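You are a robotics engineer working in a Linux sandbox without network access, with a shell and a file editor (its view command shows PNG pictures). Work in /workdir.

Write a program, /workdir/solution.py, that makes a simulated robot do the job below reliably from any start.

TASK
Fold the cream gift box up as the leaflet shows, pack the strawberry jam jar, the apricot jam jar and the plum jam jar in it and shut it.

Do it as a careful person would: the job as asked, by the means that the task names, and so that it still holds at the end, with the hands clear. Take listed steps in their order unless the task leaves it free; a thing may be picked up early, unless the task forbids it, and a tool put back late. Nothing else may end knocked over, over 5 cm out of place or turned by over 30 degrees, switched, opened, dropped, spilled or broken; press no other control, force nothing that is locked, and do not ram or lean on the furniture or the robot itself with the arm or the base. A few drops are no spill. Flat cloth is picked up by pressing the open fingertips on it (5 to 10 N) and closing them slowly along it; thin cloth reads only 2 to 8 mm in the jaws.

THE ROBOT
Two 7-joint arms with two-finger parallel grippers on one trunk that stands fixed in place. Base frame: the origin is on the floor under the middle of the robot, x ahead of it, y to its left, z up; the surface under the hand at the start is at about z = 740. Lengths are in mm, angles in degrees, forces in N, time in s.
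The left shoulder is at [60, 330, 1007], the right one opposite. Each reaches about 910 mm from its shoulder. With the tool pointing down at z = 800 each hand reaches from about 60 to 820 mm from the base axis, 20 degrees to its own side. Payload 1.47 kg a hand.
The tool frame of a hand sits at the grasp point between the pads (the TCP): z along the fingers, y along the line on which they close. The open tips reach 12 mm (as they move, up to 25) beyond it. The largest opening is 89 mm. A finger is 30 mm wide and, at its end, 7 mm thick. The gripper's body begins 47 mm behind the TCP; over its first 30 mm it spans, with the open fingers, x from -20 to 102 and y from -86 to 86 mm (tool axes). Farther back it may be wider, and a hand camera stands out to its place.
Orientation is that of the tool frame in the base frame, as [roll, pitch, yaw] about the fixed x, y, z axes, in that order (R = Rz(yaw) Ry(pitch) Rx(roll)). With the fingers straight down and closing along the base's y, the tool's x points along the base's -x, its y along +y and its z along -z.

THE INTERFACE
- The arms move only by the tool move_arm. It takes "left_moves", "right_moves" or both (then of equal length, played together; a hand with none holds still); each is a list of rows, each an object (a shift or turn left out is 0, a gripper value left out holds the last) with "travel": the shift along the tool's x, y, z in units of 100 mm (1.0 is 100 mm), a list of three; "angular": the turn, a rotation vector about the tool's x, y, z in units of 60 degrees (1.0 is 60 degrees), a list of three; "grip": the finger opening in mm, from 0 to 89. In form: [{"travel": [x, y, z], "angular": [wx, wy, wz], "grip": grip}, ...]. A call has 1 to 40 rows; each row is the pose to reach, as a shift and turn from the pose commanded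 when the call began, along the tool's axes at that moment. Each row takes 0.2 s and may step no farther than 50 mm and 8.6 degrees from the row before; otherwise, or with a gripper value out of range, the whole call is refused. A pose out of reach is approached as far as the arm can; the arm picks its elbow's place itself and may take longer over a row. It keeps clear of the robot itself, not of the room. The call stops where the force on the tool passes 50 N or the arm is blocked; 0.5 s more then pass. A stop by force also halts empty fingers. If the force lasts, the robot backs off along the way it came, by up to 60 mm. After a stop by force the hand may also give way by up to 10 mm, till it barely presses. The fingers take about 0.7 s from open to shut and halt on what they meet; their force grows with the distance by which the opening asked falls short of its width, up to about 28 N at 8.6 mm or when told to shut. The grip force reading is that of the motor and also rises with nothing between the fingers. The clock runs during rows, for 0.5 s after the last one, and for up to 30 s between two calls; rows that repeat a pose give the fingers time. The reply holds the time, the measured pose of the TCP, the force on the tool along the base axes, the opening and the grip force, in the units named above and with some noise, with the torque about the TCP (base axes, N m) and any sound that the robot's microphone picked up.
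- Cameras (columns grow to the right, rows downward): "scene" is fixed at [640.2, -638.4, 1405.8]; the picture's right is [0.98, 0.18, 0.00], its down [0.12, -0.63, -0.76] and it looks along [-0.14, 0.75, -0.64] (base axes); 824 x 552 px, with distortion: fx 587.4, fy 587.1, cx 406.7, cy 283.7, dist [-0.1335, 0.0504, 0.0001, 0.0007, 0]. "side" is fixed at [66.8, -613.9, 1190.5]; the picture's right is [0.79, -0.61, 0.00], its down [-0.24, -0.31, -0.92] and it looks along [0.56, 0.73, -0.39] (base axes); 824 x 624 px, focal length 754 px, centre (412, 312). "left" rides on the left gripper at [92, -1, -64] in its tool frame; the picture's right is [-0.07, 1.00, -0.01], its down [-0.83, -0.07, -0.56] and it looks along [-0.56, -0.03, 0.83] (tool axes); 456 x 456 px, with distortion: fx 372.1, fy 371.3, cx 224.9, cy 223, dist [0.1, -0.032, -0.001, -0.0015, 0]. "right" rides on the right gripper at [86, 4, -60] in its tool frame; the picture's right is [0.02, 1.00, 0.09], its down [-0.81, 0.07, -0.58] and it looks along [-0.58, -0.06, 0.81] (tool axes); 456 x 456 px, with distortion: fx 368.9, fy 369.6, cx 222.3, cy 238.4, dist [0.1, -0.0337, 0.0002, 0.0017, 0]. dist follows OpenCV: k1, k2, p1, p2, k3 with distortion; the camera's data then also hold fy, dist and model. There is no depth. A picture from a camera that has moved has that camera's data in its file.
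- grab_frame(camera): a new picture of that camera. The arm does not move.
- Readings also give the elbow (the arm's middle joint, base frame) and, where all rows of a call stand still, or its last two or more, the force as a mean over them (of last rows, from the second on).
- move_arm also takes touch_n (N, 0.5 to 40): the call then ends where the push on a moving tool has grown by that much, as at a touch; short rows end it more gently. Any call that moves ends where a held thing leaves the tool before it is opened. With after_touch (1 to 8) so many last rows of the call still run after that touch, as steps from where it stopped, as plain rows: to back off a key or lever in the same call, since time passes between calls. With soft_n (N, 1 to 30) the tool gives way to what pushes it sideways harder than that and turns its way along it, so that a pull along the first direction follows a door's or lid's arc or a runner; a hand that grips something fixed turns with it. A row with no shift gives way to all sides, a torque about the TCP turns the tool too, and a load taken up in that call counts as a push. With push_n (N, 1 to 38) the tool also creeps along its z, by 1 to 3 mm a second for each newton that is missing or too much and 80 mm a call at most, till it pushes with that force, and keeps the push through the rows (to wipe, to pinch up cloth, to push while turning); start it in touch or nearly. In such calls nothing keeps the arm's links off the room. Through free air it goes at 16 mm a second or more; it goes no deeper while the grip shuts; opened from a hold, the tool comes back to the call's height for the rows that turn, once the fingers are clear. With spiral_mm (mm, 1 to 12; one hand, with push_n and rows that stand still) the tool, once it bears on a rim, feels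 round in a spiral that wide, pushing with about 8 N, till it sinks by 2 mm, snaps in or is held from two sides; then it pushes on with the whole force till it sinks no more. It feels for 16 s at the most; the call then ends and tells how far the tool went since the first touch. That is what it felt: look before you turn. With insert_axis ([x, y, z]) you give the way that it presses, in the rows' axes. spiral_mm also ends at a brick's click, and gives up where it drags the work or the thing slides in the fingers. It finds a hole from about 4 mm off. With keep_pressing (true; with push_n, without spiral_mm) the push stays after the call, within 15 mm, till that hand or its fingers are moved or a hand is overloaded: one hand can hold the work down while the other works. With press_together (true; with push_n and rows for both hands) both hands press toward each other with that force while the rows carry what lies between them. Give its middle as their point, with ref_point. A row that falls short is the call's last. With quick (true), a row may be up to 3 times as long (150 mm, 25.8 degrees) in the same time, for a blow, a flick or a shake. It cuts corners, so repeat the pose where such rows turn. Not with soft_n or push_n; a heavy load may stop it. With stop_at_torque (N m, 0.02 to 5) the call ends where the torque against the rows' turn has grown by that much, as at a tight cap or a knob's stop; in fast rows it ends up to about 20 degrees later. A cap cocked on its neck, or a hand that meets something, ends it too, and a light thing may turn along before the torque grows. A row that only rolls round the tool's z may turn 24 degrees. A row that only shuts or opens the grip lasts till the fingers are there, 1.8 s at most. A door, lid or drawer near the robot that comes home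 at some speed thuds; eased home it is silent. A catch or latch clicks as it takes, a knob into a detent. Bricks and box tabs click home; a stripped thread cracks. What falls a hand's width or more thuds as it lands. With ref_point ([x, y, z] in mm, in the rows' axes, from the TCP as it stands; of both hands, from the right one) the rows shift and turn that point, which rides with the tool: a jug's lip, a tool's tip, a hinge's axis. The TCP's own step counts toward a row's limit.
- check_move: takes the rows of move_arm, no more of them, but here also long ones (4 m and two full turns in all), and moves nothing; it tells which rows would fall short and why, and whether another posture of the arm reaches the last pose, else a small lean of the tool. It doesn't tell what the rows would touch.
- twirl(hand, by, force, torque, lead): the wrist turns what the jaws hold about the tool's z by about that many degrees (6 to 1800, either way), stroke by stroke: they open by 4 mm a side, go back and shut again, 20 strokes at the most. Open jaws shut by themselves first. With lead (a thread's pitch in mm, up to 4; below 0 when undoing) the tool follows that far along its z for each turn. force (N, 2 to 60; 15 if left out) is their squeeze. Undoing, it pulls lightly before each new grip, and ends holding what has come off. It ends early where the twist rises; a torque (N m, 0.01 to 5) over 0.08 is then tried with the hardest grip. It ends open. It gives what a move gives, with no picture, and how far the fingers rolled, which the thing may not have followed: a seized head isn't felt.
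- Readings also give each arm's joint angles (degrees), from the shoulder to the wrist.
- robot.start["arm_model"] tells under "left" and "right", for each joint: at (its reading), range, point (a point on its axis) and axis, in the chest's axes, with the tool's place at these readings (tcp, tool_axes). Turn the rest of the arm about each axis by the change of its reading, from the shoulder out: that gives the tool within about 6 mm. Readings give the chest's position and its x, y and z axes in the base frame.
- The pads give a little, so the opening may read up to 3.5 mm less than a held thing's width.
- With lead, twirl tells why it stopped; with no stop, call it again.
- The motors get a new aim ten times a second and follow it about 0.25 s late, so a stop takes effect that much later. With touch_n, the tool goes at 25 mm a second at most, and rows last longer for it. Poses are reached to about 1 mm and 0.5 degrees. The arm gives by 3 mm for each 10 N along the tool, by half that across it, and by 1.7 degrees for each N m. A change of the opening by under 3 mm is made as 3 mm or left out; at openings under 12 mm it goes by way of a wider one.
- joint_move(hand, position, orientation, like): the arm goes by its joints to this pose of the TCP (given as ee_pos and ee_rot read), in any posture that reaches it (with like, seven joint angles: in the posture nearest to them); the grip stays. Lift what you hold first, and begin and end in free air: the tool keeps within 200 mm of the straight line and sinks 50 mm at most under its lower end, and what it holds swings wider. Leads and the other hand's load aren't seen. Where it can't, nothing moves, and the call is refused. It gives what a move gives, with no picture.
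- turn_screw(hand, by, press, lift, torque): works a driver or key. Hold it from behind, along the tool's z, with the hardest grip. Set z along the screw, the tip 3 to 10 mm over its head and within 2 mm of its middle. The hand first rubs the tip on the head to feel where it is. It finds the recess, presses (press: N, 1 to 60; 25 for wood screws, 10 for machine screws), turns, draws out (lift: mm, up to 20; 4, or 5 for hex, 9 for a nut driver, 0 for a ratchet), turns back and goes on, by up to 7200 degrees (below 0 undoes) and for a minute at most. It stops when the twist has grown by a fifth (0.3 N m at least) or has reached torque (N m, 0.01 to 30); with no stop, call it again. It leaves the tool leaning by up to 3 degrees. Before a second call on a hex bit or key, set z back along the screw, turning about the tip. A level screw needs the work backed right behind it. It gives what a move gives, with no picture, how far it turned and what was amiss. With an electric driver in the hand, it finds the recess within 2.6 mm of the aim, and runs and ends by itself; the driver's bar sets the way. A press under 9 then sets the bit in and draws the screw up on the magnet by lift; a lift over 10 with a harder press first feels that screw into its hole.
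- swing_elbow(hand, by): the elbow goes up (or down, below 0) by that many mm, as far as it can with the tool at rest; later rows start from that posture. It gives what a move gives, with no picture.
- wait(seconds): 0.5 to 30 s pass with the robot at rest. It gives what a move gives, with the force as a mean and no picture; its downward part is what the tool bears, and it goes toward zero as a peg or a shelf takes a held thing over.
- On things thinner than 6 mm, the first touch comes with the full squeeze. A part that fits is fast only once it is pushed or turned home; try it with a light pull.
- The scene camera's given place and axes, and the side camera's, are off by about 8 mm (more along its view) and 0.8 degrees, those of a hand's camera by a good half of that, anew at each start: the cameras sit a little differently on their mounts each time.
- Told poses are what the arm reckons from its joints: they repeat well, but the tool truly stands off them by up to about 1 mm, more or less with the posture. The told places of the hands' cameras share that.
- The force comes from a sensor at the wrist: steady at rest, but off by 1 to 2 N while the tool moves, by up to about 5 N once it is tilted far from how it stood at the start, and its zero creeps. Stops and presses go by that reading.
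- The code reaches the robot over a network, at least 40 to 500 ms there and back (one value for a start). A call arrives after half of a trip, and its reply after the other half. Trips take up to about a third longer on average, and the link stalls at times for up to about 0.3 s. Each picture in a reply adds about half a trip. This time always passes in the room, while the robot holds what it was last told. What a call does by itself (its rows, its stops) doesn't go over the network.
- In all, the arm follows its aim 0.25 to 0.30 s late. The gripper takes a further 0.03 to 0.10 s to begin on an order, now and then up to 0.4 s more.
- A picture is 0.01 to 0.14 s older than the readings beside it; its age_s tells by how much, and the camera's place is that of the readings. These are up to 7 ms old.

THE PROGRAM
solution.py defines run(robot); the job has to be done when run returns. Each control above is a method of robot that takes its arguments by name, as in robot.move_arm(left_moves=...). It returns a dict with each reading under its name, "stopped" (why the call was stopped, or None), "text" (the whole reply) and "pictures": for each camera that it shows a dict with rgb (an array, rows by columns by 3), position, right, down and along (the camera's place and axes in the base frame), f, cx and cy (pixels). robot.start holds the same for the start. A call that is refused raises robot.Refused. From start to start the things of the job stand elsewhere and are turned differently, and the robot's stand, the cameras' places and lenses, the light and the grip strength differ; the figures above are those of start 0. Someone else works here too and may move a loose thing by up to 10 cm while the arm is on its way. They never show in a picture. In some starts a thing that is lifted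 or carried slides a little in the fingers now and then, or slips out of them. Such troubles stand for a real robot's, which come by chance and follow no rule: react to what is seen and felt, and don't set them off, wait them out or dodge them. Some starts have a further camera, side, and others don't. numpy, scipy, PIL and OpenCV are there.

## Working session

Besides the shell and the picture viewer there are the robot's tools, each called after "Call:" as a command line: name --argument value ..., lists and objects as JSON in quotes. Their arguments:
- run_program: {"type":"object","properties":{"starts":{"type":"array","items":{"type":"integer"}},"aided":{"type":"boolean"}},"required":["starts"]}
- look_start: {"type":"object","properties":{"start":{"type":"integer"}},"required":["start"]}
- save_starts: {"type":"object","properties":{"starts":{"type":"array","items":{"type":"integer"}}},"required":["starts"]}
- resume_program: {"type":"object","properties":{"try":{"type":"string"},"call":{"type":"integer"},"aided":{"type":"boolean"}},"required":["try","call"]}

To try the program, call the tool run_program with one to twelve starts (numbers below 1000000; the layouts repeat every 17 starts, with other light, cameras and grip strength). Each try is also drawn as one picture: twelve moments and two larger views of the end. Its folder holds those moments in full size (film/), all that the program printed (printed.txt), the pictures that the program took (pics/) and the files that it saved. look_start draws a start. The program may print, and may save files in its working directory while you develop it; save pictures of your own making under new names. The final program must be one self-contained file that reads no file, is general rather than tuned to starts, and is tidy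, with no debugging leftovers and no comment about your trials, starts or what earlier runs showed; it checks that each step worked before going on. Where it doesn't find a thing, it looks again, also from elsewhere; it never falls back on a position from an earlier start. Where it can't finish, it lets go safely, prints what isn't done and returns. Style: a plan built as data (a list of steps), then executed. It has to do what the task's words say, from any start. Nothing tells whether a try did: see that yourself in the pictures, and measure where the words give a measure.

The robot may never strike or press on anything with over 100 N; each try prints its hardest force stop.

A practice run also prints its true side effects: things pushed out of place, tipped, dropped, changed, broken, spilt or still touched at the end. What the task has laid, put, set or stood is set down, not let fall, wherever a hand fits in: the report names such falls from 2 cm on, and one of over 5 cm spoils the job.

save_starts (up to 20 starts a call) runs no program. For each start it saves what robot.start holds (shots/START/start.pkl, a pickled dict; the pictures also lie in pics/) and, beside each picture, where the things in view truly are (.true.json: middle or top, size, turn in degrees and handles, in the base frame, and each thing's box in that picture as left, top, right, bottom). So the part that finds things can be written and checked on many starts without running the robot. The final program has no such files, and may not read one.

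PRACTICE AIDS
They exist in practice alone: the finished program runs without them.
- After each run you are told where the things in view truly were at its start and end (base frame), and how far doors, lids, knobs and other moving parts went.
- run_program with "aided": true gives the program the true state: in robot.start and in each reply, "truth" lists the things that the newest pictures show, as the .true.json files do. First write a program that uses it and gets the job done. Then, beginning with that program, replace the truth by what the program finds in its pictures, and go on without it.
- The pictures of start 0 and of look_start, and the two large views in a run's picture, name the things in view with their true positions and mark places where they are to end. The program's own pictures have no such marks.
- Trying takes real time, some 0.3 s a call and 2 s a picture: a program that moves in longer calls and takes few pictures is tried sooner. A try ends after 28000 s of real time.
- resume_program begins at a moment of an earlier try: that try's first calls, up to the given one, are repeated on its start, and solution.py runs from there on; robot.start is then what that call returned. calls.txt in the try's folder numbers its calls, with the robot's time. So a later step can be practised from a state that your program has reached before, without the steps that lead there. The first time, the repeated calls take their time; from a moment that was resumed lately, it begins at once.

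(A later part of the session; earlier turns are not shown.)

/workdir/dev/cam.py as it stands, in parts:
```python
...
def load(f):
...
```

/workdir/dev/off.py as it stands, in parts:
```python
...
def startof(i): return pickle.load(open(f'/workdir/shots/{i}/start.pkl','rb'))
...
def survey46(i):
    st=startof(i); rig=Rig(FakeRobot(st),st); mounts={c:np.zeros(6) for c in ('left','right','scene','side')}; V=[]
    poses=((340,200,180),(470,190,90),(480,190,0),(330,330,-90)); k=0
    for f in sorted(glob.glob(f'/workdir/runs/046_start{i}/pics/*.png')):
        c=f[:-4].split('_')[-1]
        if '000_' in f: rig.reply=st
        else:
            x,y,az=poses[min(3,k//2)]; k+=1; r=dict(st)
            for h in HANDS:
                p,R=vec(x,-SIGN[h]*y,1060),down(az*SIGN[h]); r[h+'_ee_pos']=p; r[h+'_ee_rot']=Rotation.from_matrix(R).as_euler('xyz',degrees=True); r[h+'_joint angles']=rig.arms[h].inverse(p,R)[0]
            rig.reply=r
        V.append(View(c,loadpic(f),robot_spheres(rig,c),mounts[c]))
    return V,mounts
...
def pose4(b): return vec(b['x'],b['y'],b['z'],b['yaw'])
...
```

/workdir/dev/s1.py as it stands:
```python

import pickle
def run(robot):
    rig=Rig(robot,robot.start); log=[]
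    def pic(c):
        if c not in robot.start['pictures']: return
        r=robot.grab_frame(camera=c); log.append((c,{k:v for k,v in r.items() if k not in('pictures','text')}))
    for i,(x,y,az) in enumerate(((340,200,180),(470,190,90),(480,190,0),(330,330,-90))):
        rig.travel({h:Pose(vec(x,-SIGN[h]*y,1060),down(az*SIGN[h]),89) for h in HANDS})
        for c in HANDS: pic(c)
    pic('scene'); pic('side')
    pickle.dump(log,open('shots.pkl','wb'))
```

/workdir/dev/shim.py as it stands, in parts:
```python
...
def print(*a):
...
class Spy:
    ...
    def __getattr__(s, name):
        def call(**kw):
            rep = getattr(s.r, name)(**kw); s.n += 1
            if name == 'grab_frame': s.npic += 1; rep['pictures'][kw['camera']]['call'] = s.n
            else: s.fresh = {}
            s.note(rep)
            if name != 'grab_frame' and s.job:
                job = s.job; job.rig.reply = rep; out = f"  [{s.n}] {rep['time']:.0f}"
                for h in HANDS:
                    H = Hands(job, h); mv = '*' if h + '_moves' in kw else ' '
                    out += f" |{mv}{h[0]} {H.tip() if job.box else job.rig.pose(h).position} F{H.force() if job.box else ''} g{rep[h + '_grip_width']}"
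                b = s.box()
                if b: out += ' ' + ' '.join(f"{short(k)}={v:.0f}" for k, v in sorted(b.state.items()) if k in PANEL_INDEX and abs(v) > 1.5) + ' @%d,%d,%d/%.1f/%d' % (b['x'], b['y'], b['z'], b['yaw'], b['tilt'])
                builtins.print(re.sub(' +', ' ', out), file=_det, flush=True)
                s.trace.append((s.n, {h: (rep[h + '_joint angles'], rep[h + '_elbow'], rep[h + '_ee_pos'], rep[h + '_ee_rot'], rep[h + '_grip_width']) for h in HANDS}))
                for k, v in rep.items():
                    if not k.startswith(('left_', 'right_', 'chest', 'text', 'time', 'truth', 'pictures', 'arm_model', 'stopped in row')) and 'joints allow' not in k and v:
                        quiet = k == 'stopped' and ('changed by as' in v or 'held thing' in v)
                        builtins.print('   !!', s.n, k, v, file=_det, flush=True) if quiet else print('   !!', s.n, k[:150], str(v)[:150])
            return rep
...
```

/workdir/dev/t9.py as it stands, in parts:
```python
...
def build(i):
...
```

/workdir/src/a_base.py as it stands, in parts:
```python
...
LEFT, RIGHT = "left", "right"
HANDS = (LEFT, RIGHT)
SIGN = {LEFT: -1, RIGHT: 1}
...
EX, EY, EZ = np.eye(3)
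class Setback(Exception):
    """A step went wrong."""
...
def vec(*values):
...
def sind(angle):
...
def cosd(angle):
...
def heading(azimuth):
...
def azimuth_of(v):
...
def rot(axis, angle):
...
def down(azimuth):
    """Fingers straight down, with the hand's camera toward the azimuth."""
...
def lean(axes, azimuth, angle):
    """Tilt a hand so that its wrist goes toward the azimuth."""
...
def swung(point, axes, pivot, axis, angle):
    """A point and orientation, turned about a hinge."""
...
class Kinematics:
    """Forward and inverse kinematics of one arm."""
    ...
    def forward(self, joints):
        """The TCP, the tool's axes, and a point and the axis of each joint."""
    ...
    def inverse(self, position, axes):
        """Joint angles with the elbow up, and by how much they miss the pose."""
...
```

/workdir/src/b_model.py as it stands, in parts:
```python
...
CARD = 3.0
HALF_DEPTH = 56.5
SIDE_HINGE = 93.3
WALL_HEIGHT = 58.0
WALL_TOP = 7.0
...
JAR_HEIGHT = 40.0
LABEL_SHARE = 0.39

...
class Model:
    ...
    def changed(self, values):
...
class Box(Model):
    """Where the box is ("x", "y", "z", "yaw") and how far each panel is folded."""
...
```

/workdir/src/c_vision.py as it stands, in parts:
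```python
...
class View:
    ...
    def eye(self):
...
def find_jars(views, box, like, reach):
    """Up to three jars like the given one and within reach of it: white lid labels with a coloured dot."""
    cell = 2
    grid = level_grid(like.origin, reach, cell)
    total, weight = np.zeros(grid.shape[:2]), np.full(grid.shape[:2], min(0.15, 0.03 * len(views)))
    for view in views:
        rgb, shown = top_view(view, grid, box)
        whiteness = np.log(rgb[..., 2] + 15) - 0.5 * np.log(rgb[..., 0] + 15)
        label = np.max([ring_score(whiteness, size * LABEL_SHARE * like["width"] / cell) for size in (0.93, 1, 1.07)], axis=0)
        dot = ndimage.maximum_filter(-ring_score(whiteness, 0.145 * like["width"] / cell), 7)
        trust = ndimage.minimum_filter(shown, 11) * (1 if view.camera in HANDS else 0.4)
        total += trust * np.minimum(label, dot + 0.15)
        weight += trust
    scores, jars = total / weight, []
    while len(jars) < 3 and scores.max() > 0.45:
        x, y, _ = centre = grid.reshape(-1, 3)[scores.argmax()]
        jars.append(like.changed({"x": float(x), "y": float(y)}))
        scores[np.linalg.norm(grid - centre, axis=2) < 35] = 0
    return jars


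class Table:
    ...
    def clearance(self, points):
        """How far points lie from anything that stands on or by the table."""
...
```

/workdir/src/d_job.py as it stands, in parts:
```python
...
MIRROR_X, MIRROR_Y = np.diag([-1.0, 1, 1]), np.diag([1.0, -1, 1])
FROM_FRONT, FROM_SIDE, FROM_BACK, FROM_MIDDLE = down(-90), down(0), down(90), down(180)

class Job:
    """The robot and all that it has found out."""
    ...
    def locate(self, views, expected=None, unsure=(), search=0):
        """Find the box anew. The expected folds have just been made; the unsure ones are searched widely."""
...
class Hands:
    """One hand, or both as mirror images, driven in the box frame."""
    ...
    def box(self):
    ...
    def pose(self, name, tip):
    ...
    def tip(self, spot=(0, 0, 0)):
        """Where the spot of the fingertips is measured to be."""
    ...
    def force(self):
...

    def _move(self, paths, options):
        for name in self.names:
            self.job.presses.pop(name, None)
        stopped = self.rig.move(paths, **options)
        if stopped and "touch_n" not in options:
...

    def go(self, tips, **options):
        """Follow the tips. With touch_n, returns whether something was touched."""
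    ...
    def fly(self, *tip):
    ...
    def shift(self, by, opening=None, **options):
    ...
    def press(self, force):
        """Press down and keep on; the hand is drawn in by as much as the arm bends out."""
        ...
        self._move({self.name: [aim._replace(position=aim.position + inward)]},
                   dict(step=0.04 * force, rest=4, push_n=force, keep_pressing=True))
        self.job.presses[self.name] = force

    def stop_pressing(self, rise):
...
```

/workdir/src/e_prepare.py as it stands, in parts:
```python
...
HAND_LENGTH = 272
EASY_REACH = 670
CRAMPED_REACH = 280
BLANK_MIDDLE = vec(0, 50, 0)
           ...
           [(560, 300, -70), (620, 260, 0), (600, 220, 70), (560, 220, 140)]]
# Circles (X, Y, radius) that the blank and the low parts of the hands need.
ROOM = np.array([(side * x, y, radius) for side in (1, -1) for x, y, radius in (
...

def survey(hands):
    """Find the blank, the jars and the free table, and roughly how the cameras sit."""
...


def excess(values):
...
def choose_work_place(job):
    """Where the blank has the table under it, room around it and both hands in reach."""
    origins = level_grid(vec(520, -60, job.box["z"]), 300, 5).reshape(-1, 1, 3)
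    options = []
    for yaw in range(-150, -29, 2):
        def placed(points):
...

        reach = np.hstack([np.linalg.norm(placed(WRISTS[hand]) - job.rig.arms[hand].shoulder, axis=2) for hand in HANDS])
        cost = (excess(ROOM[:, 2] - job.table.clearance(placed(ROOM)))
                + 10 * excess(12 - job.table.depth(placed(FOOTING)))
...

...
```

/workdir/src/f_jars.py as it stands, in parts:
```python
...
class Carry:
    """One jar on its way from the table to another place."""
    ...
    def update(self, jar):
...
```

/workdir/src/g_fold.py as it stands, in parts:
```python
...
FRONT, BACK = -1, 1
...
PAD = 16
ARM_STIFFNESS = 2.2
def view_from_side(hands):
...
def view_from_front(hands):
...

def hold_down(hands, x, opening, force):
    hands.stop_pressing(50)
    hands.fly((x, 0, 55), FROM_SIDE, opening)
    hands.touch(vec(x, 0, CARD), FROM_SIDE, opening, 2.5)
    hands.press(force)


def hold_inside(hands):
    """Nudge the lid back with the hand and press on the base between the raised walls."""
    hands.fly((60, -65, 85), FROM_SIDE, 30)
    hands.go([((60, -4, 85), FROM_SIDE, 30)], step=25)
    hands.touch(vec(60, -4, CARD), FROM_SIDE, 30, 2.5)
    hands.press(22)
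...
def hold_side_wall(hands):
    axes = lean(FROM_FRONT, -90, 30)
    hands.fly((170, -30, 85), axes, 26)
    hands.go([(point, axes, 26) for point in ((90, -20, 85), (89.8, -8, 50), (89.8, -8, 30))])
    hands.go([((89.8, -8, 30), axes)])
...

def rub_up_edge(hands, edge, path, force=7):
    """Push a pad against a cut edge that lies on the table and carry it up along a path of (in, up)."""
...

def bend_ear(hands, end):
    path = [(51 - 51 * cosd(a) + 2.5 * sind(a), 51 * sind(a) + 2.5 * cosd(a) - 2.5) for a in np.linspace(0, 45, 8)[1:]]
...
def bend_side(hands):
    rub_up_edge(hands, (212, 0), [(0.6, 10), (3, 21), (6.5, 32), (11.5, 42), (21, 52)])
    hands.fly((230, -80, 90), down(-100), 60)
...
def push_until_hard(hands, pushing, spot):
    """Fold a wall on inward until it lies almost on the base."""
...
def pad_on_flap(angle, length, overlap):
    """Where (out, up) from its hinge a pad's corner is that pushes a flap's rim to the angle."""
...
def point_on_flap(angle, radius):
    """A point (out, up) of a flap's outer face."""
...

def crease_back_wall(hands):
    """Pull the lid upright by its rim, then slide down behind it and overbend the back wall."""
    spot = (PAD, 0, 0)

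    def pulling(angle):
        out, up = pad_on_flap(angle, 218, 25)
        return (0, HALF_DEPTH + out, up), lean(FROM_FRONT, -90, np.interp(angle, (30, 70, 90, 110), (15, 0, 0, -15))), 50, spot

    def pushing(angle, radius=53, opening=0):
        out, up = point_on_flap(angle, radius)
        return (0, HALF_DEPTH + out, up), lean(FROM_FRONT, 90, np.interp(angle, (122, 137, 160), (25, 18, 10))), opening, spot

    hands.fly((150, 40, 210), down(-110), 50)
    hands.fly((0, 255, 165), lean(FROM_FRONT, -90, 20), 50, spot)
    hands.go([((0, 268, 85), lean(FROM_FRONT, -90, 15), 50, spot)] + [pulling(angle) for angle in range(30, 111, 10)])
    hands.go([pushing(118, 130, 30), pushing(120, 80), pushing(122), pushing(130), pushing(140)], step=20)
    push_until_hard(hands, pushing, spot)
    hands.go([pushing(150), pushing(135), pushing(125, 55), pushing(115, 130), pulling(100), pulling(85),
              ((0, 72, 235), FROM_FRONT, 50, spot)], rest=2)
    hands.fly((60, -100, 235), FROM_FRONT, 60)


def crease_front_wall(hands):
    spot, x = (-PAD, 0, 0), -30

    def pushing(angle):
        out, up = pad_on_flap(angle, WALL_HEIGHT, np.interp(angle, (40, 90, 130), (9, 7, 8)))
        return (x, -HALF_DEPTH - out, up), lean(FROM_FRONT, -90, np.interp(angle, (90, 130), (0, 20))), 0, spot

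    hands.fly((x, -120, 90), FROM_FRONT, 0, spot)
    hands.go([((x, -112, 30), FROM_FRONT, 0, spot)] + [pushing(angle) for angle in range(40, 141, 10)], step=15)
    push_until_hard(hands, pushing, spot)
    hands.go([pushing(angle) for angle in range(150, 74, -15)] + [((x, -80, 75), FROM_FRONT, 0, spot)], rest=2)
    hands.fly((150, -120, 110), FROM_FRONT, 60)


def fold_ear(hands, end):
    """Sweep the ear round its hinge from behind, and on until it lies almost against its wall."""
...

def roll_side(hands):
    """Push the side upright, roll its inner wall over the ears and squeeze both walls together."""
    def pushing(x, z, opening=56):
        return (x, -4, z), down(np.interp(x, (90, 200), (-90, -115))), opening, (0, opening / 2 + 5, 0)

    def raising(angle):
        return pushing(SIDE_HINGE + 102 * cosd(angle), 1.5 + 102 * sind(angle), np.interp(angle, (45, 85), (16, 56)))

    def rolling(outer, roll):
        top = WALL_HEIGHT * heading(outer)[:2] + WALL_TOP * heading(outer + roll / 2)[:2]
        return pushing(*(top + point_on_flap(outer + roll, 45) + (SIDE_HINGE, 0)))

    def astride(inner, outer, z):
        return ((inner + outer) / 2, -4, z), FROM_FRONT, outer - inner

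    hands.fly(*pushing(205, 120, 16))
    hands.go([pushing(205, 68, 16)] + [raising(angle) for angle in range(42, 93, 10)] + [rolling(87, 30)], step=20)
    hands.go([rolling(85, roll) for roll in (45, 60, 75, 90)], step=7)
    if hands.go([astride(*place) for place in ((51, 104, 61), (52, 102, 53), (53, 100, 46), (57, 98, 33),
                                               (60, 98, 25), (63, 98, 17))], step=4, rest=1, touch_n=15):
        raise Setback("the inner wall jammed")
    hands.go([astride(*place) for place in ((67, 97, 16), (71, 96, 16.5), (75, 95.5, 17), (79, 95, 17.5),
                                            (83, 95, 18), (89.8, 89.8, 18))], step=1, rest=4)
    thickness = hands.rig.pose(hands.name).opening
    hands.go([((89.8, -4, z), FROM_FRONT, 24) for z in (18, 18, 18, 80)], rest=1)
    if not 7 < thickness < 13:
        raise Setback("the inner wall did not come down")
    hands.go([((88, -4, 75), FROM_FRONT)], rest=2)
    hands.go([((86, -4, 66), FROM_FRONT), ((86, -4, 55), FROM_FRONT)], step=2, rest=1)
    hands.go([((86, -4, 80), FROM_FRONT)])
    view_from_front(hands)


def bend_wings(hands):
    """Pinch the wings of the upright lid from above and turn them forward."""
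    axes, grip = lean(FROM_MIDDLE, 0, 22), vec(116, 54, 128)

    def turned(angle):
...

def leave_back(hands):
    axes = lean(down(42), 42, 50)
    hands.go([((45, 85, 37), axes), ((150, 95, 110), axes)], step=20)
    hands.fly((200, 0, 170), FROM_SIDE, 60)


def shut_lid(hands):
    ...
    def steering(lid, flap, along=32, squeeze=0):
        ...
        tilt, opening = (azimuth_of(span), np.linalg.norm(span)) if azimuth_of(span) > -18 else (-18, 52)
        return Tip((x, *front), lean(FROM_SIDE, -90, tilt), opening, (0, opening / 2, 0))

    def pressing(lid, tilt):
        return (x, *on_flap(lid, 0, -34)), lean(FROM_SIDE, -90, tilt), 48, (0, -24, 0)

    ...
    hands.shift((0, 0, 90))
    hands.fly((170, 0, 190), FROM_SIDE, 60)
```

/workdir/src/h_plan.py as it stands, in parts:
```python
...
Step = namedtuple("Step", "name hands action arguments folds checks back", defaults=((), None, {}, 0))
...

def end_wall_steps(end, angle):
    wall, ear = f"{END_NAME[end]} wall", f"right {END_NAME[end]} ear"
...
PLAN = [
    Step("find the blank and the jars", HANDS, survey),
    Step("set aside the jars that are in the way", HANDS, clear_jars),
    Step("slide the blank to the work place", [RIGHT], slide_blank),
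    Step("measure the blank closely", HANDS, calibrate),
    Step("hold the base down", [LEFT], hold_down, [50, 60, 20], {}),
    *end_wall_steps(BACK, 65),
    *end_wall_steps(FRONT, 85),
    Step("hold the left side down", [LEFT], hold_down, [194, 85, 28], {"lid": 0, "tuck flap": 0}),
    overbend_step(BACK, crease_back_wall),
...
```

View /workdir/dev/v/out.png

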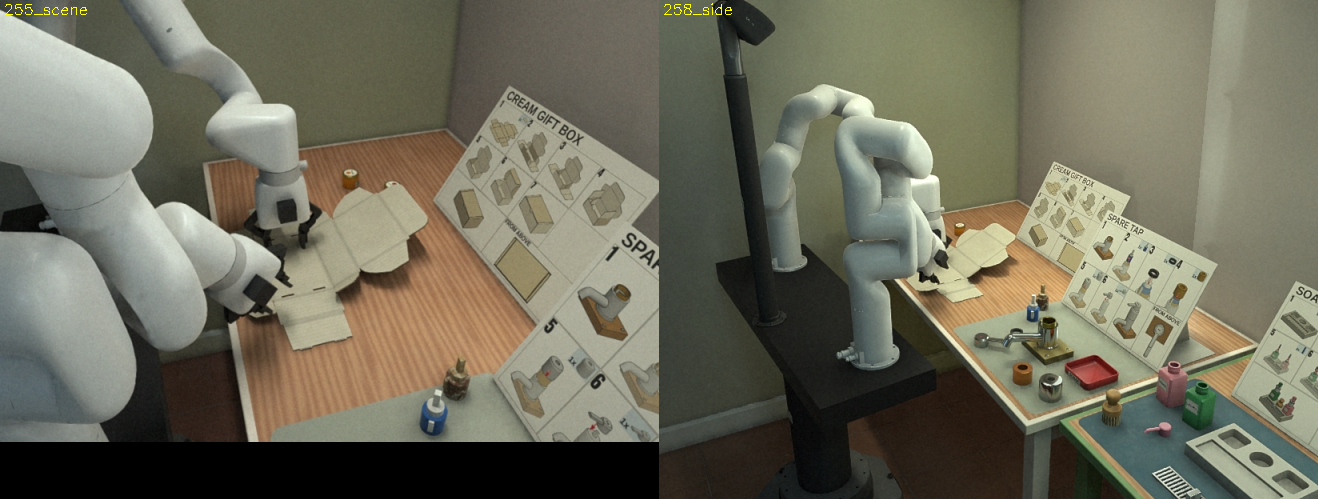

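```bash
cd /workdir && grep -E '^ \[(11[6-9]|12[0-2]|13[0-2]|14[3-6]|15[4-7])\]' runs/051_start0/detail.txt | cut -c1-190; grep -n -i "front" dev/e[1-6].py dev/s1.py dev/x1.py | cut -c1-170 | head -20; cat dev/t9.py | cut -c1-200
```

```text
 [116] 168 | l [49.5 2.4 2.7] F[ 2.5 -2.7 19.4] g62.4 |*r [164.2 78.1 39.9] F[ 0.2 -0.4 0.3] g0.0 @455,-17,740/-90.7/0
 [117] 169 | l [49.5 2.3 2.7] F[ 3. -2.5 19.4] g62.4 |*r [165.2 78. 4.5] F[ 0.1 -0.3 0.4] g0.0 @455,-17,740/-90.7/0
 [118] 171 | l [49.5 2.3 2.7] F[ 3. -2.5 19.3] g62.4 |*r [165. 77.3 0.1] F[ 0.5 -0.3 0.5] g0.0 @455,-17,740/-90.7/0
 [119] 173 | l [49.5 2.3 2.7] F[ 2.9 -2.4 19.2] g62.4 |*r [157.4 78.7 0.2] F[ 6.3 -0.7 1.6] g0.0 @455,-17,740/-90.7/0
 [120] 175 | l [49.8 2.5 2.7] F[ 3.2 -2.2 19. ] g62.4 |*r [142. 80.1 37.2] F[ 8.7 -2.1 6.8] g0.0 rbe=45 @455,-17,740/-90.0/0
 [121] 177 | l [49.8 2.6 2.7] F[ 3.3 -2.1 18.8] g62.4 |*r [167.4 78.4 35. ] F[ 0.3 -0.1 0.1] g0.0 rbe=18 @455,-17,740/-90.0/0
 [122] 178 | l [49.8 2.6 2.8] F[ 3.2 -2.4 19.1] g62.4 |*r [167.7 78.8 55. ] F[ 0.1 -0.4 -0.2] g0.0 rbe=18 @455,-17,740/-90.0/0
 [130] 190 | l [49.6 2.2 2.7] F[ 2.6 -2.2 19. ] g62.4 |*r [103.6 79.2 21.2] F[1.1 0.7 1.8] g3.1 rbe=55 @455,-17,740/-90.0/0
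 [131] 193 | l [49.3 2.6 2.6] F[ 2.6 -2.1 20.2] g62.4 |*r [104. 48.8 30.2] F[0.2 0.9 5.4] g2.9 bw=64 rbe=55 @456,-17,740/-90.0/0
 [132] 197 | l [49. 2.5 2.6] F[ 2.5 -2.2 20.2] g62.4 |*r [128.8 66.9 73.1] F[-0.1 0.3 0.4] g29.9 bw=27 rbe=33 @456,-18,740/-90.5/0
 [143] 211 | l [49.7 2. 2.6] F[ 2.7 -2.1 20.4] g62.4 |*r [156.9 -78.6 -0. ] F[ 9.1 -0.3 2.3] g0.0 bw=27 @456,-17,740/-90.5/0
 [144] 212 | l [49.7 2. 2.6] F[ 2.6 -2. 20.4] g62.4 |*r [156.9 -78.6 -0. ] F[ 8.8 -0.3 2.5] g0.0 bw=27 @456,-17,740/-90.7/0
 [145] 215 | l [49.8 1.9 2.6] F[ 3.1 -2.1 20.3] g62.4 |*r [141.6 -79.2 37.4] F[12.3 -3.3 10.7] g0.0 bw=26 rfe=45 @455,-17,740/-90.7/0
 [146] 216 | l [49.8 2. 2.7] F[ 3.1 -2.3 20.5] g62.9 |*r [168.4 -77.9 35.2] F[ 0.1 -0.6 0.2] g0.0 bw=26 rfe=18 @455,-17,740/-90.7/0
 [154] 225 | l [49.7 1.9 2.6] F[ 2.8 -2.2 20.3] g62.4 |*r [132. -77.9 57. ] F[ 0.3 -0.6 0.1] g43.7 bw=26 rfe=18 @455,-17,740/-90.7/0
 [155] 229 | l [49.7 1.9 2.6] F[ 2.9 -2.1 20.3] g62.4 |*r [103.7 -77.9 21.6] F[ 0.8 -2.2 2.5] g3.1 bw=26 rfe=54 @455,-17,740/-90.7/0
 [156] 235 | l [48.1 2.1 2.4] F[ 0.8 -1. 19.2] g61.9 |*r [105.5 -38.7 24.1] F[ 3.7 0.8 -0.8] g3.1 bw=26 fw=84 rbe=33 rfe=54 @456,-19,740/-90.5/0
 [157] 239 | l [48.3 1.9 2.3] F[ 1.3 -1.7 19.5] g62.4 |*r [128.6 -53.8 73.4] F[ 0.3 -0.1 0.3] g29.9 bw=26 fw=42 rfe=34 @456,-19,740/-90.7/0
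dev/e2.py:8:    for name,Y,X,L,tops in (('right front ear',-78,140,50,(70,90,110,130,160)),):
dev/e4.py:15:    push_front(R)
dev/e5.py:6:    push_front(R)
from off import *
class J: pass
def build(i):
    V,M=startviews(i); TT=truthof(i); T=truebox(TT); st=startof(i)
    for c in M: aim_camera(T,V,c)
    b=fit(T,V,dict(x=.1,y=.1,z=.03,yaw=.3),list(M),(14,10,8,5,3,2,2,2))
    jars=[Jar(dict(x=t['centre'][0],y=t['centre'][1],z=t['foot_top_z'][1],width=t['size'][0])) for n,t in TT.items() if 'jar' in n and 'goal' not in n]
    j=J(); j.box=b; j.jars=jars; j.packed=[]; j.table=Table(V,b,jars); j.rig=Rig(FakeRobot(st),st); return j
if __name__=='__main__':
  ims=[]; s=.27; px=lambda p:(int((650-p[1])*s),int((1100-p[0])*s))
  for i in range(17):
    j=build(i+17 if i in (0,) else i); j.work_place=w=choose_work_place(j)
    Y,X=np.meshgrid(np.arange(650,-750,-1/s),np.arange(1100,150,-1/s)); P=np.stack([X,Y,X*0],-1)
    im=np.zeros(X.shape+(3,),np.uint8); im[j.table.clearance(P)>0]=60; im[(j.table.clearance(P)>0)&(j.table.depth(P)>0)]=(60,90,120)
    for p in j.box.to_base(CUT_POINT): cv2.circle(im,px(p),0,(160,160,160))
    for p in w.to_base(CUT_POINT): cv2.circle(im,px(p),0,(255,255,255))
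    for p,r in zip(w.to_base(ROOM),ROOM[:,2]): cv2.circle(im,px(p),int(r*s),(0,120,0))
    for q in j.jars: cv2.circle(im,px(q.origin),6,(0,0,255),-1)
    for k in range(5):
        sp=room_to_spare(j,np.array([q.origin for q in j.jars]))
        if sp.min()>25: break
        c=Carry(j,j.jars[sp.argmin()]); p=parking_place(j,c.jar,c.hand); o=c.jar.origin
        cv2.line(im,px(o),px(p),(0,255,255)); cv2.circle(im,px(p),6,(0,255,255))
        for e in (o,p): cv2.line(im,px(e),px(e+90*heading(c.best_azimuth(e))),(255,100,0))
        c.update(c.jar.changed(dict(x=p[0],y=p[1])))
    print(i,pose4(w),k,*[np.linalg.norm(w.to_base(WRISTS[h])-j.rig.arms[h].shoulder,axis=1).round() for h in HANDS],round((ROOM[:,2]-j.table.clearance(w.to_base(ROOM))).max()),round(j.table.depth(w.to
    cv2.putText(im,str(i),(5,20),0,.6,(0,255,255),2); ims.append(im)
  montage(ims,5)
```

```bash
cd /workdir && sed -i 's/^LABEL_SHARE = 0.39/LABEL_SHARE = 0.39/; s/for size in (0.93, 1, 1.07)/for size in (0.88, 0.95, 1.02)/' src/c_vision.py && cat > dev/kin.py <<'E'
"""kinematic dry run of PLAN for given work places"""
from off import *
import off
np.set_printoptions(precision=0)
def track(K,j,p,R):
    j=j.copy(); free=[0,1,3,4,5,6]
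    for _ in range(12):
        tcp,tool,pts,sp=K.forward(j)
        e=np.r_[p-tcp,300*Rotation.from_matrix(R@tool.T).as_rotvec()]
        if np.linalg.norm(e)<.5: break
        J=np.vstack([np.cross(sp,tcp-pts).T,300*sp.T])[:,free]
        s=np.degrees(np.linalg.solve(J.T@J+30*np.eye(6),J.T@e)); j[free]+=s*min(1,15/np.abs(s).max())
    return j,np.linalg.norm(e),pts
def balls(pts,p,R,g):
    B=[(*q,48) for q in np.linspace(pts[3],pts[4],5)]+[(*q,50) for q in np.linspace(pts[4],pts[6],3)]
    B+=[(*(p+R@vec(*a[:3])),a[3]) for a in ((0,0,-85,45),(90,0,-80,25),(0,g/2+25,-45,20),(0,-g/2-25,-45,20),(0,0,-247,45))]
    return np.array(B)
class Sim:
    def __init__(s,st):
        s.start=st; s.K={h:Kinematics(st,h) for h in HANDS}; s.P={}; s.j={}; s.B={}; s.log=[]
        for h in HANDS:
            p,R=vec(500,-SIGN[h]*200,1060),down(SIGN[h]*-90); s.P[h]=(p,R,89); s.j[h]=s.K[h].inverse(p,R)[0]; s.B[h]=balls(s.K[h].forward(s.j[h])[2],p,R,89)
        s.start={**st,**s.rep()}
    def rep(s):
        r={'stopped':None}
        for h in HANDS:
            p,R,g=s.P[h]; r.update({h+'_ee_pos':p,h+'_ee_rot':Rotation.from_matrix(R).as_euler('xyz',degrees=True),h+'_grip_width':max(g,9),h+'_joint angles':s.j[h],h+'_force':np.zeros(3)})
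        return r
    def wait(s,**k): return s.rep()
    def move_arm(s,**k):
        hs=[h for h in HANDS if h+'_moves' in k]; P0=dict(s.P)
        for i in range(len(k[hs[0]+'_moves'])):
            for h in hs:
                r=k[h+'_moves'][i]; p0,R0,_=P0[h]; p=p0+R0@vec(*r['travel'])*100; R=R0@Rotation.from_rotvec(vec(*r['angular'])*60,degrees=True).as_matrix()
                s.P[h]=(p,R,r['grip']); s.j[h],e,pts=track(s.K[h],s.j[h],p,R); s.B[h]=balls(pts,p,R,r['grip']); w=p-247*R[:,2]-s.K[h].shoulder
                a,b=s.B[LEFT],s.B[RIGHT]; gap=(np.linalg.norm(a[:,None,:3]-b[:,:3],axis=2)-a[:,None,3]-b[:,3]).min()
                s.log.append((h,*s.j[h],e,np.linalg.norm(w),np.linalg.norm((pts[4]-s.K[h].shoulder)[:2]),gap))
        return s.rep()
def touch(self,point,axes,opening=0,force=2): self.go([(point,axes,opening)]); return point[2]
Hands.touch=touch; Job.look=lambda *a,**k:[]; Job.find_jar_again=lambda s,j,v:j; Carry.holds=lambda s:True
Job.locate=lambda s,v,e=None,*a,**k:setattr(s,'box',s.box.changed(e or {}))
def dry(work,first=3,only=None,table=None,jars=None,box=None):
    sim=Sim(startof(0)); job=Job(sim); job.box=job.work_place=Box(dict(zip(('x','y','z','yaw'),work))); out={}
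    if table: job.table,job.jars,job.box=table,list(jars),box
    for i,st in enumerate(PLAN):
        if i<first or st.action is pack_jar and not table or only and i not in only: continue
        sim.log=[]
        try: st.action(Hands(job,*st.hands),*st.arguments)
        except Setback as e: print(i,e)
        job.locate([],st.folds)
        for h in HANDS:
            L=np.array([l[1:] for l in sim.log if l[0]==h])
            if len(L): out[i,h]=dict(j5=np.abs(L[:,4]).max(),j6=-L[:,5].min(),j7=np.abs(L[:,6]).max(),far=L[:,8].max(),near=-L[:,9].min(),gap=-L[:,10].min(),L=L)
            sim.j[h]=sim.K[h].inverse(*sim.P[h][:2])[0]; job.rig.reply=sim.rep()
    return out
LIM=dict(j5=150,j6=-12,j7=170,far=690,near=-150,gap=-15)
def report(res,everything=False):
    for key in sorted({k for r in res.values() for k in r}):
        t=''
        for q,lim in LIM.items():
            bad=sorted([(r[key][q],n) for n,r in res.items() if key in r and r[key][q]>lim],reverse=True)
            if bad: t+=f' {q}:'+','.join(f'{v*np.sign(lim):.0f}@{n}' for v,n in bad[:5])+(f'+{len(bad)-5}' if len(bad)>5 else '')
        if t: print(key[0],key[1][0],PLAN[key[0]].action.__name__,t)
if __name__=='__main__':
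    W=pickle.load(open('/workdir/dev/work.pkl','rb')); only=[int(a) for a in sys.argv[1:]]
    report({i:dry(w,only=only) for i,w in W.items() if i in (0,1,2,5,7,9,12,13,14,16)})
E
cat > dev/t12.py <<'E'
from t9 import *
W={}; JJ={}
for i in range(17):
    j=build(i+17 if i in (0,8) else i); W[i]=pose4(choose_work_place(j)); JJ[i]=dict(table=j.table.__dict__,box=j.box.state,jars=[q.state for q in j.jars]); print(i,W[i].round(),round(azimuth_of(j.table.normal)),j.table.edge)
pickle.dump(W,open('/workdir/dev/work.pkl','wb')); pickle.dump(JJ,open('/workdir/dev/lay.pkl','wb'))
E
cd dev && python3 t12.py && time python3 kin.py
```

```text
0 [452. -22. 740. -90.] -5 345
1 [438.  22. 735. -94.] -6 301
2 [498. -68. 738. -90.] -6 417
3 [438.  -8. 747. -92.] -6 255
4 [448.   2. 739. -94.] -1 262
5 [408.  48. 743. -96.] 0 262
6 [442.   8. 735. -92.] -1 333
7 [ 492.   68.  743. -100.] 6 353
8 [438.  28. 740. -94.] 3 314
9 [442.  22. 742. -92.] -5 281
10 [ 602. -128.  738. -106.] -38 450
11 [462. -48. 746. -90.] -3 340
12 [432.  48. 739. -92.] 3 317
13 [402.  -8. 749. -98.] -1 228
14 [508. -12. 737. -82.] 3 419
15 [ 558. -232.  748. -102.] -38 464
16 [468.  22. 730. -88.] 1 370
6 r raise_wall  j5:157@5,152@7 j6:6@7,10@5 far:703@14
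8 r raise_wall  j5:360@7,360@5,185@12,184@1,180@13+3 j6:-76@13,-8@5,-7@7,-4@12,-3@1+3 j7:309@12,308@1,304@9,300@13,210@7+5 near:76@13
10 r crease_back_wall  far:749@14,742@7,721@16,707@2,698@12+1
16 l bend_side  j7:177@7
18 l roll_side  j7:173@7
19 l hold_side_wall  j6:-5@7,2@5,4@12,5@1,7@9+2 j7:174@7
21 r fold_ear  near:129@13
26 l leave_side_wall  j6:-2@7,4@1,5@12,6@5,8@9+2 j7:186@7 near:145@5
31 l crease_wings  j7:171@7
33 l back_the_box  far:716@7,696@2
34 r shut_lid  j7:205@13,203@5,202@1,200@12,200@0+4 far:742@7,726@14,706@16,693@12
35 l leave_back  far:716@7,693@2
real	0m11.624s
user	0m11.781s
sys	0m0.044s
```

```bash
cd /workdir/dev && ls -t . | head -5 && cat > k2.py <<'E'
from kin import *
W=pickle.load(open('/workdir/dev/work.pkl','rb'))
lay=[int(a) for a in sys.argv[1].split(',')]; steps=[int(a) for a in sys.argv[2].split(',')]; n=int(sys.argv[3]) if len(sys.argv)>3 else 14
for i in lay:
    r=dry(W[i])
    for (k,h),d in r.items():
        if k in steps:
            L=d['L']; ix=np.linspace(0,len(L)-1,n).astype(int)
            print(i,k,h[0],PLAN[k].action.__name__,' '.join('%d/%d/%d/%d'%(*L[q,4:7],L[q,8]) for q in ix),'gap',int(-d['gap']))
E
python3 k2.py 0 6,10,11,14,15,17,21,22,24,34
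```

```text
lay.pkl
work.pkl
t12.py
kin.py
t11.py
0 6 r raise_wall 9/48/80/447 29/75/-1/572 32/82/-19/608 34/80/-17/612 34/80/-18/612 34/80/-18/612 39/55/-32/528 67/27/-63/415 120/19/-121/332 75/24/-72/399 49/40/-44/472 43/46/-41/473 28/46/4/453 0/45/105/421 gap 102
0 10 r crease_back_wall 0/46/89/426 0/54/-9/459 0/62/-123/500 -9/50/-144/638 -6/55/-149/666 4/72/-148/591 12/79/-154/617 9/60/-152/581 8/55/-151/567 7/50/-150/554 7/49/-150/553 12/78/-154/618 0/70/-147/612 0/67/-139/449 gap 84
0 11 r crease_front_wall 0/59/-135/437 0/40/-127/432 0/32/-128/430 0/37/-131/453 -15/29/-119/446 -42/21/-96/430 -42/20/-95/432 -43/20/-95/433 -44/20/-94/434 -45/19/-94/435 -45/19/-93/436 -10/31/-124/452 0/41/-131/456 0/46/-149/333 gap 83
0 14 l fold_ear 3/45/-125/374 22/35/-47/327 46/36/23/305 62/43/97/293 86/39/119/281 83/39/122/316 80/40/125/354 81/38/130/389 82/37/131/390 69/43/140/380 51/47/90/383 36/42/11/375 18/41/-64/371 0/45/-141/373 gap 87
0 15 l fold_ear 3/45/-126/385 22/36/-52/400 40/42/23/446 51/52/106/502 63/47/139/513 66/45/136/479 70/43/132/442 98/33/107/375 99/31/109/382 76/38/130/385 50/48/91/412 36/42/11/394 18/41/-65/380 0/45/-141/373 gap 87
0 17 l raise_side 3/42/-133/356 18/38/-72/357 32/40/-10/373 45/42/52/378 59/48/132/392 65/44/127/393 61/46/137/390 61/44/150/401 60/45/148/397 50/53/131/401 37/45/51/383 24/48/-10/391 12/49/-74/388 0/49/-135/377 gap 74
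0 21 r fold_ear 3/46/-132/356 22/37/-55/316 42/40/17/301 55/47/94/296 78/42/118/279 76/42/120/314 74/43/123/351 76/41/128/381 78/40/129/380 64/46/138/375 47/51/87/383 34/45/6/369 18/42/-71/359 0/45/-147/355 gap 112
0 22 r fold_ear 3/46/-132/368 22/38/-58/391 38/44/18/444 48/54/104/504 60/50/136/512 63/48/133/477 66/46/130/439 93/36/106/366 94/34/107/372 71/42/127/381 46/51/88/412 34/45/6/388 18/42/-71/368 0/45/-147/355 gap 121
0 24 r raise_side 3/42/-140/344 18/40/-79/351 30/43/-15/371 41/45/48/380 54/51/130/399 59/47/125/399 57/49/134/392 57/48/147/395 56/49/145/393 46/57/127/403 36/49/45/381 23/50/-16/385 12/50/-80/378 0/49/-142/362 gap 126
0 34 r shut_lid 3/75/118/557 9/93/121/666 9/86/121/646 10/77/122/605 6/62/126/558 -4/45/136/505 -34/28/166/441 -54/26/185/417 -68/27/200/402 -18/30/152/455 4/48/129/512 6/55/127/525 6/61/128/534 0/59/109/457 gap 53
```

```bash
cd /workdir && cat > dev/ed.py <<'E'
import re
def sub(f,*pairs):
    p=f'/workdir/src/{f}.py'; s=open(p).read()
    for a,b in zip(pairs[::2],pairs[1::2]):
        assert s.count(a)==1,(s.count(a),a); s=s.replace(a,b)
    open(p,'w').write(s)
def redef(f,name,new):
    """replace a top-level def or a method"""
    p=f'/workdir/src/{f}.py'; L=open(p).read().split('\n')
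    ix=[i for i,l in enumerate(L) if re.match(rf'(    )?def {name}\(',l)]; assert len(ix)==1,(name,ix); i=ix[0]; ind=len(L[i])-len(L[i].lstrip()); j=i+1
    while j<len(L) and (not L[j].strip() or len(L[j])-len(L[j].lstrip())>ind): j+=1
    if new.strip():
        while not L[j-1].strip(): j-=1
    L[i:j]=new.strip('\n').split('\n') if new.strip() else []; open(p,'w').write('\n'.join(L))
E
cat > /tmp/e.py <<'E'
import sys; sys.path.insert(0,'/workdir/dev')
from ed import *
redef('d_job','touch','''
    def touch(self, point, axes, opening=0, spot=(0, 0, 0), otherwise=None):
        """Come down on a surface near the point's height, and return its true height."""
        self.go([(point + 4.5 * EZ, axes, opening, spot)], rest=1)
        if self.go([(point - 6 * EZ, axes, opening, spot)], step=1.3, touch_n=2):
            return self.tip(spot)[2]
        if otherwise is None:
            raise Setback("the fingers found nothing to touch")
        self.go([((*point[:2], otherwise), axes, opening, spot)], rest=1)
        return otherwise
''')
sub('d_job','dict(step=0.04 * force, rest=4, push_n=force, keep_pressing=True))',
'dict(step=0.04 * force, rest=4, push_n=force, keep_pressing=True, insert_axis=(-aim.axes[2]).tolist()))',
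'''    def _move(self''','''    def lean_needed(self, point, least, most):
        """How far the hand has to lean toward the front to reach the point with ease."""
        distance = np.linalg.norm((self.pose(self.name, (point, FROM_FRONT)).position - self.rig.arms[self.name].shoulder)[:2])
        return np.interp(distance, (EASY_REACH - 130, EASY_REACH + 20), (least, most))

    def _move(self''',
'FROM_FRONT, FROM_SIDE, FROM_BACK, FROM_MIDDLE = down(-90), down(0), down(90), down(180)','FROM_FRONT, FROM_SIDE, FROM_MIDDLE = down(-90), down(0), down(180)\nEASY_REACH = 670')
sub('e_prepare','EASY_REACH = 670\n','')
redef('g_fold','hold_down','''
def hold_down(hands, x, opening, force):
    axes, spot = lean(FROM_SIDE, 0, 22), (PAD, 0, 0)
    hands.stop_pressing(50)
    hands.fly((x, 0, 55), axes, opening, spot)
    hands.touch(vec(x, 0, CARD), axes, opening, spot)
    hands.press(force)
''')
sub('g_fold','FROM_SIDE, 30, 2.5)','FROM_SIDE, 30)','axes = lean(FROM_FRONT, -90, 30)\n    hands.fly((170, -30, 85), axes, 26)\n    hands.go([(point, axes, 26) for point in ((90, -20, 85), (89.8, -8, 50), (89.8, -8, 30))])',
'axes = lean(FROM_FRONT, -90, hands.lean_needed((90, 0, 0), 8, 25))\n    hands.fly((100, -30, 85), axes, 26)\n    hands.go([(point, axes, 26) for point in ((89.8, -12, 75), (89.8, -8, 30))])')
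redef('g_fold','rub_up_edge','''
def rub_up_edge(hands, edge, outward, path, force):
    """Push a pad against a cut edge that lies on the table and carry it up along a path of (in, up)."""
    def at(inward, up):
        return vec(*edge, up) + (PAD - inward) * heading(outward), down(outward)

    hands.fly(*at(-9, 40))
    level = hands.touch(*at(-9, 0), otherwise=0.7) - 0.2
    unloaded, inward = hands.force(), force / ARM_STIFFNESS
    for _ in range(4):
        hands.go([at(inward, level)], step=3, rest=1)
        lacking = force - (hands.force() - unloaded) @ heading(outward)
        if abs(lacking) < 1.8:
            break
        inward += lacking / ARM_STIFFNESS
    hands.go([at(inward + more, level + up) for more, up in path], step=7, rest=1)
    hands.go([at(-12, path[-1][1])], step=12)
    hands.shift((0, 0, 20))


def rim_arc(length, angle):
    """The path (in, up) of a flap's rim as it rises from the table."""
    return [(length - length * cosd(a) + 2.5 * sind(a), length * sind(a) + 2.5 * cosd(a) - 2.5)
            for a in np.linspace(0, angle, 8)[1:]]
''')
redef('g_fold','bend_ear','''
def bend_ear(hands):
    rub_up_edge(hands, (140, 78), 0, rim_arc(51, 45), 7)
    view_from_side(hands)


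def bend_front_wall(hands):
    hands.fly((150, -130, 90), FROM_FRONT)
    rub_up_edge(hands, (25, -113), -90, rim_arc(WALL_HEIGHT, 55), 12)
    hands.fly((150, -130, 90), FROM_FRONT, 60)
''')
sub('g_fold','rub_up_edge(hands, (212, 0), [(0.6, 10), (3, 21), (6.5, 32), (11.5, 42), (21, 52)])','rub_up_edge(hands, (212, 0), 0, [(0.6, 10), (3, 21), (6.5, 32), (11.5, 42), (21, 52)], 7)')
redef('g_fold','raise_wall','''
def raise_back_wall(hands):
    """Get a finger under the bent ear, pinch it and swing its wall up."""
    axes = rot(EY, 35) @ lean(down(90), 90, 36)
    grip = vec(90, 78, CARD / 2) + 24 * vec(cosd(55), 0, sind(55))
    beneath = grip + 2 * vec(sind(55), 0, -cosd(55))

    def under(point, opening=44):
        return point, axes, opening, (0, opening / 2, 0)

    def raised(by):
        return swung(grip, axes, (0, HALF_DEPTH, CARD / 2), EX, by)

    hands.fly(*under((150, 78, 45)))
    hands.go([under((143, 78, 13)), under((130, 78, 14))]
             + [under(beneath, opening) for opening in (44, 34, 24, 14, 6)] + [(grip, axes)], step=12, rest=3)
    if hands.rig.pose(hands.name).opening < 0.5:
        raise Setback("the fingers missed the ear")
    hands.go([raised(by) for by in range(5, 66, 5)], rest=1)
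    point, turned = raised(32)
    hands.go([raised(by) for by in (56, 48, 40, 32)] + [(point, turned, 30)] * 3 + [(point - 50 * turned[:, 2], turned, 30)])
    hands.shift((50, 0, 20))
    view_from_side(hands)
''')
redef('g_fold','crease_back_wall','''
def crease_back_wall(hands):
    """Pull the lid upright by its rim, then slide down behind it and overbend the back wall."""
    spot = (PAD, 0, 0)

    def at(x, out, up, tilt, opening):
        return (x, HALF_DEPTH + out, up), lean(FROM_FRONT, 90, tilt), opening, spot

    def pulling(angle):
        return at(32, *pad_on_flap(angle, 218, 25), np.interp(angle, (30, 70, 90, 110), (-15, 0, 0, 15)), 30)

    def pushing(angle, radius=53, x=0, opening=0):
        return at(x, *point_on_flap(angle, radius), np.interp(angle, (122, 137, 160), (25, 18, 10)), opening)

    hands.fly((150, -20, 200), down(-110), 30)
    hands.fly(*at(32, 198, 165, -20, 30))
    hands.go([at(32, 211, 85, -15, 30)] + [pulling(angle) for angle in range(30, 111, 10)])
    hands.go([pushing(118, 130, 15, 30), pushing(120, 80), pushing(122), pushing(130), pushing(140)], step=20)
    push_until_hard(hands, pushing, spot)
    hands.go([pushing(150), pushing(135), pushing(125, 55), pushing(115, 130, 15), pulling(100), pulling(85),
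              at(32, 16, 235, 0, 30)], rest=2)
    hands.fly((60, -100, 235), FROM_FRONT, 60)
''')
redef('g_fold','crease_front_wall','''
def crease_front_wall(hands):
    """Push the front wall up by its rim and overbend it."""
    spot, x, start = (-PAD, 0, 0), -24, min(hands.box["front wall"], 90)

    def pushing(angle, away=0):
        out, up = pad_on_flap(angle, WALL_HEIGHT, np.interp(angle, (20, 45, 90, 130), (16, 10, 7, 8)))
        return (x, -HALF_DEPTH - out - away, up), lean(FROM_FRONT, -90, np.interp(angle, (90, 130), (0, 20))), 0, spot

    hands.fly((x, -125, 90), FROM_FRONT, 0, spot)
    hands.go([pushing(start, 10)] + [pushing(angle) for angle in np.linspace(start, 140, 16)], step=15)
    push_until_hard(hands, pushing, spot)
    hands.go([pushing(angle) for angle in range(150, 74, -15)] + [((x, -80, 75), FROM_FRONT, 0, spot)], rest=2)
    hands.fly((150, -120, 110), FROM_FRONT, 60)
''')
redef('g_fold','roll_side','''
def roll_side(hands):
    """Push the side upright, roll its inner wall over the ears and squeeze both walls together."""
    tilt = hands.lean_needed((60, 0, 0), 0, 15)
    axes, corner = lean(FROM_FRONT, -90, tilt), PAD * sind(tilt)

    def pushing(x, z, opening=56):
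        turned = lean(down(np.interp(x, (90, 200), (-90, -115))), -90, tilt)
        return (x, -4, z), turned, opening, (0, opening / 2 + 5, 0)

    def raising(angle):
        return pushing(SIDE_HINGE + 102 * cosd(angle), 1.5 + 102 * sind(angle), np.interp(angle, (45, 85), (16, 56)))

    def rolling(outer, roll):
        top = WALL_HEIGHT * heading(outer)[:2] + WALL_TOP * heading(outer + roll / 2)[:2]
        return pushing(*(top + point_on_flap(outer + roll, 45) + (SIDE_HINGE, corner)))

    def astride(inner, outer, z):
        return ((inner + outer) / 2, -4, z + corner), axes, outer - inner

    hands.fly(*pushing(205, 120, 16))
    hands.go([pushing(205, 68, 16)] + [raising(angle) for angle in range(42, 93, 10)] + [rolling(87, 30)], step=20)
    hands.go([rolling(85, roll) for roll in (45, 60, 75, 90)], step=7)
    if hands.go([astride(*place) for place in ((51, 104, 61), (52, 102, 53), (53, 100, 46), (57, 98, 33),
                                               (60, 98, 25), (63, 98, 17))], step=4, rest=1, touch_n=15):
        raise Setback("the inner wall jammed")
    hands.go([astride(*place) for place in ((67, 97, 16), (71, 96, 16.5), (75, 95.5, 17), (79, 95, 17.5),
                                            (83, 95, 18), (89.8, 89.8, 18))], step=1, rest=4)
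    thickness = hands.rig.pose(hands.name).opening
    hands.go([astride(78, 102, z) for z in (18, 18, 18, 80)], rest=1)
    if not 7 < thickness < 13:
        raise Setback("the inner wall did not come down")
    hands.go([astride(88, 88, 75)], rest=2)
    hands.go([astride(86, 86, 66), astride(86, 86, 55)], step=2, rest=1)
    hands.go([astride(86, 86, 80)])
    view_from_front(hands)
''')
redef('g_fold','back_the_box','''
def behind_wall(x, y, z):
    return (x, y, z), lean(down(102), 12, 62), 0, (-PAD, 0, 0)


def back_the_box(hands):
    """Set the fingertips behind the back wall, so that it can't give way."""
    hands.fly(*behind_wall(150, 85, 80))
    hands.go([behind_wall(110, 80, 45), behind_wall(45, 72, 38)])
    hands.go([behind_wall(45, 57.5, 38)], step=3)
''')
redef('g_fold','leave_back','''
def leave_back(hands):
    hands.go([behind_wall(45, 72, 38), behind_wall(150, 85, 80)], step=20)
    hands.fly((200, 0, 170), FROM_SIDE, 60)
''')
sub('g_fold','lean(FROM_SIDE, -90, tilt), opening, (0, opening / 2, 0))','lean(FROM_MIDDLE, -90, tilt), opening, (0, -opening / 2, 0))',
 'lean(FROM_SIDE, -90, tilt), 48, (0, -24, 0)','lean(FROM_MIDDLE, -90, tilt), 48, (0, 24, 0)',
 'hands.fly((170, 0, 190), FROM_SIDE, 60)','hands.fly((110, -70, 150), down(-100), 60)')
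redef('h_plan','end_wall_steps','')
sub('h_plan','''[50, 60, 20], {}),
    *end_wall_steps(BACK, 65),
    *end_wall_steps(FRONT, 85),''','''[12, 60, 24], {}),
    Step("bend the right back ear up", [RIGHT], bend_ear, [], {"right back ear": 19}, {"right back ear": (12, 70)}),
    Step("raise the back wall", [RIGHT], raise_back_wall, [], {"back wall": 27, "right back ear": 32},
         {"back wall": (20, 80)}, back=1),
    Step("bend the front wall up", [RIGHT], bend_front_wall, [], {"front wall": 22}, {"front wall": (14, 80)}),''','[194, 85, 28]','[184, 85, 28]')
E
python3 /tmp/e.py && python3 - <<'E'
import re
p='/workdir/src/e_prepare.py'; s=open(p).read()
a=s.index('# Circles (X, Y'); b=s.index('def survey')
s=s[:a]+'''# Circles (X, Y, radius) that the blank and the low parts of the hands need, and the left wrist by the wall.
ROOM = np.array([(side * x, y, radius) for side in (1, -1) for x, y, radius in (
    (0, 50, 170), (50, 250, 40), (90, 185, 60), (170, 0, 140), (265, 0, 65), (235, 110, 65), (235, -110, 65))])
WRIST_ROOM = np.array([(-350, 0, 70), (-350, 118, 70)])
# Points that must lie on the table.
FOOTING = np.array([(-184, -50, 0), (150, -50, 0), (93, -60, 0), (-93, -60, 0)])
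# The farthest and nearest places of the wrists.
WRISTS = {LEFT: np.array([(-100, 0, 260), (-60, -74, 280), (-295, 118, 216), (-277, 123, 166), (-218, 54, 380),
                         (-330, -118, 216)]),
          RIGHT: np.array([(32, 213, 352), (230, 238, 200), (295, 118, 216), (-35, 110, 470), (330, -118, 216)])}


'''+s[b:]
s=s.replace('''(excess(ROOM[:, 2] - job.table.clearance(placed(ROOM)))''','''(excess(room[:, 2] - job.table.clearance(placed(room)))''').replace('    options = []\n    for yaw','    room, options = np.vstack([ROOM, WRIST_ROOM]), []\n    for yaw')
open(p,'w').write(s)
E
python3 dev/names.py | grep -v "unused local"; cd dev; python3 t12.py; sed -i 's/if i in (0,1,2,5,7,9,12,13,14,16)/if i in (0,1,2,5,7,10,12,13,14,15,16)/' kin.py; python3 kin.py
```

```text
unused {'TRIES', 'OTHER'}
unused methods []
long lines [632, 785, 1479]
0 [452. -22. 740. -90.] -5 345
1 [448.  18. 735. -90.] -6 301
2 [488. -68. 738. -94.] -6 417
3 [448.  -8. 747. -90.] -6 255
4 [448.   2. 739. -90.] -1 262
5 [418.  82. 743. -92.] 0 262
6 [448.   8. 735. -90.] -1 333
7 [438.  58. 743. -92.] 6 353
8 [442.  32. 740. -90.] 3 314
9 [448.  22. 742. -90.] -5 281
10 [ 608. -142.  738. -106.] -38 450
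11 [462. -48. 746. -90.] -3 340
12 [438.  48. 739. -90.] 3 317
13 [412.  52. 749. -92.] -1 228
14 [508.   2. 737. -98.] 3 419
15 [ 562. -242.  748. -102.] -38 464
16 [442.  28. 730. -90.] 1 370Traceback (most recent call last):
  File "/workdir/dev/kin.py", line 66, in <module>
    report({i:dry(w,only=only) for i,w in W.items() if i in (0,1,2,5,7,10,12,13,14,15,16)})
              ~~~^^^^^^^^^^^^^
  File "/workdir/dev/kin.py", line 48, in dry
    try: st.action(Hands(job,*st.hands),*st.arguments)
         ~~~~~~~~~^^^^^^^^^^^^^^^^^^^^^^^^^^^^^^^^^^^^
  File "all", line 1198, in bend_ear
  File "all", line 1178, in rub_up_edge
TypeError: touch() got an unexpected keyword argument 'otherwise'
```

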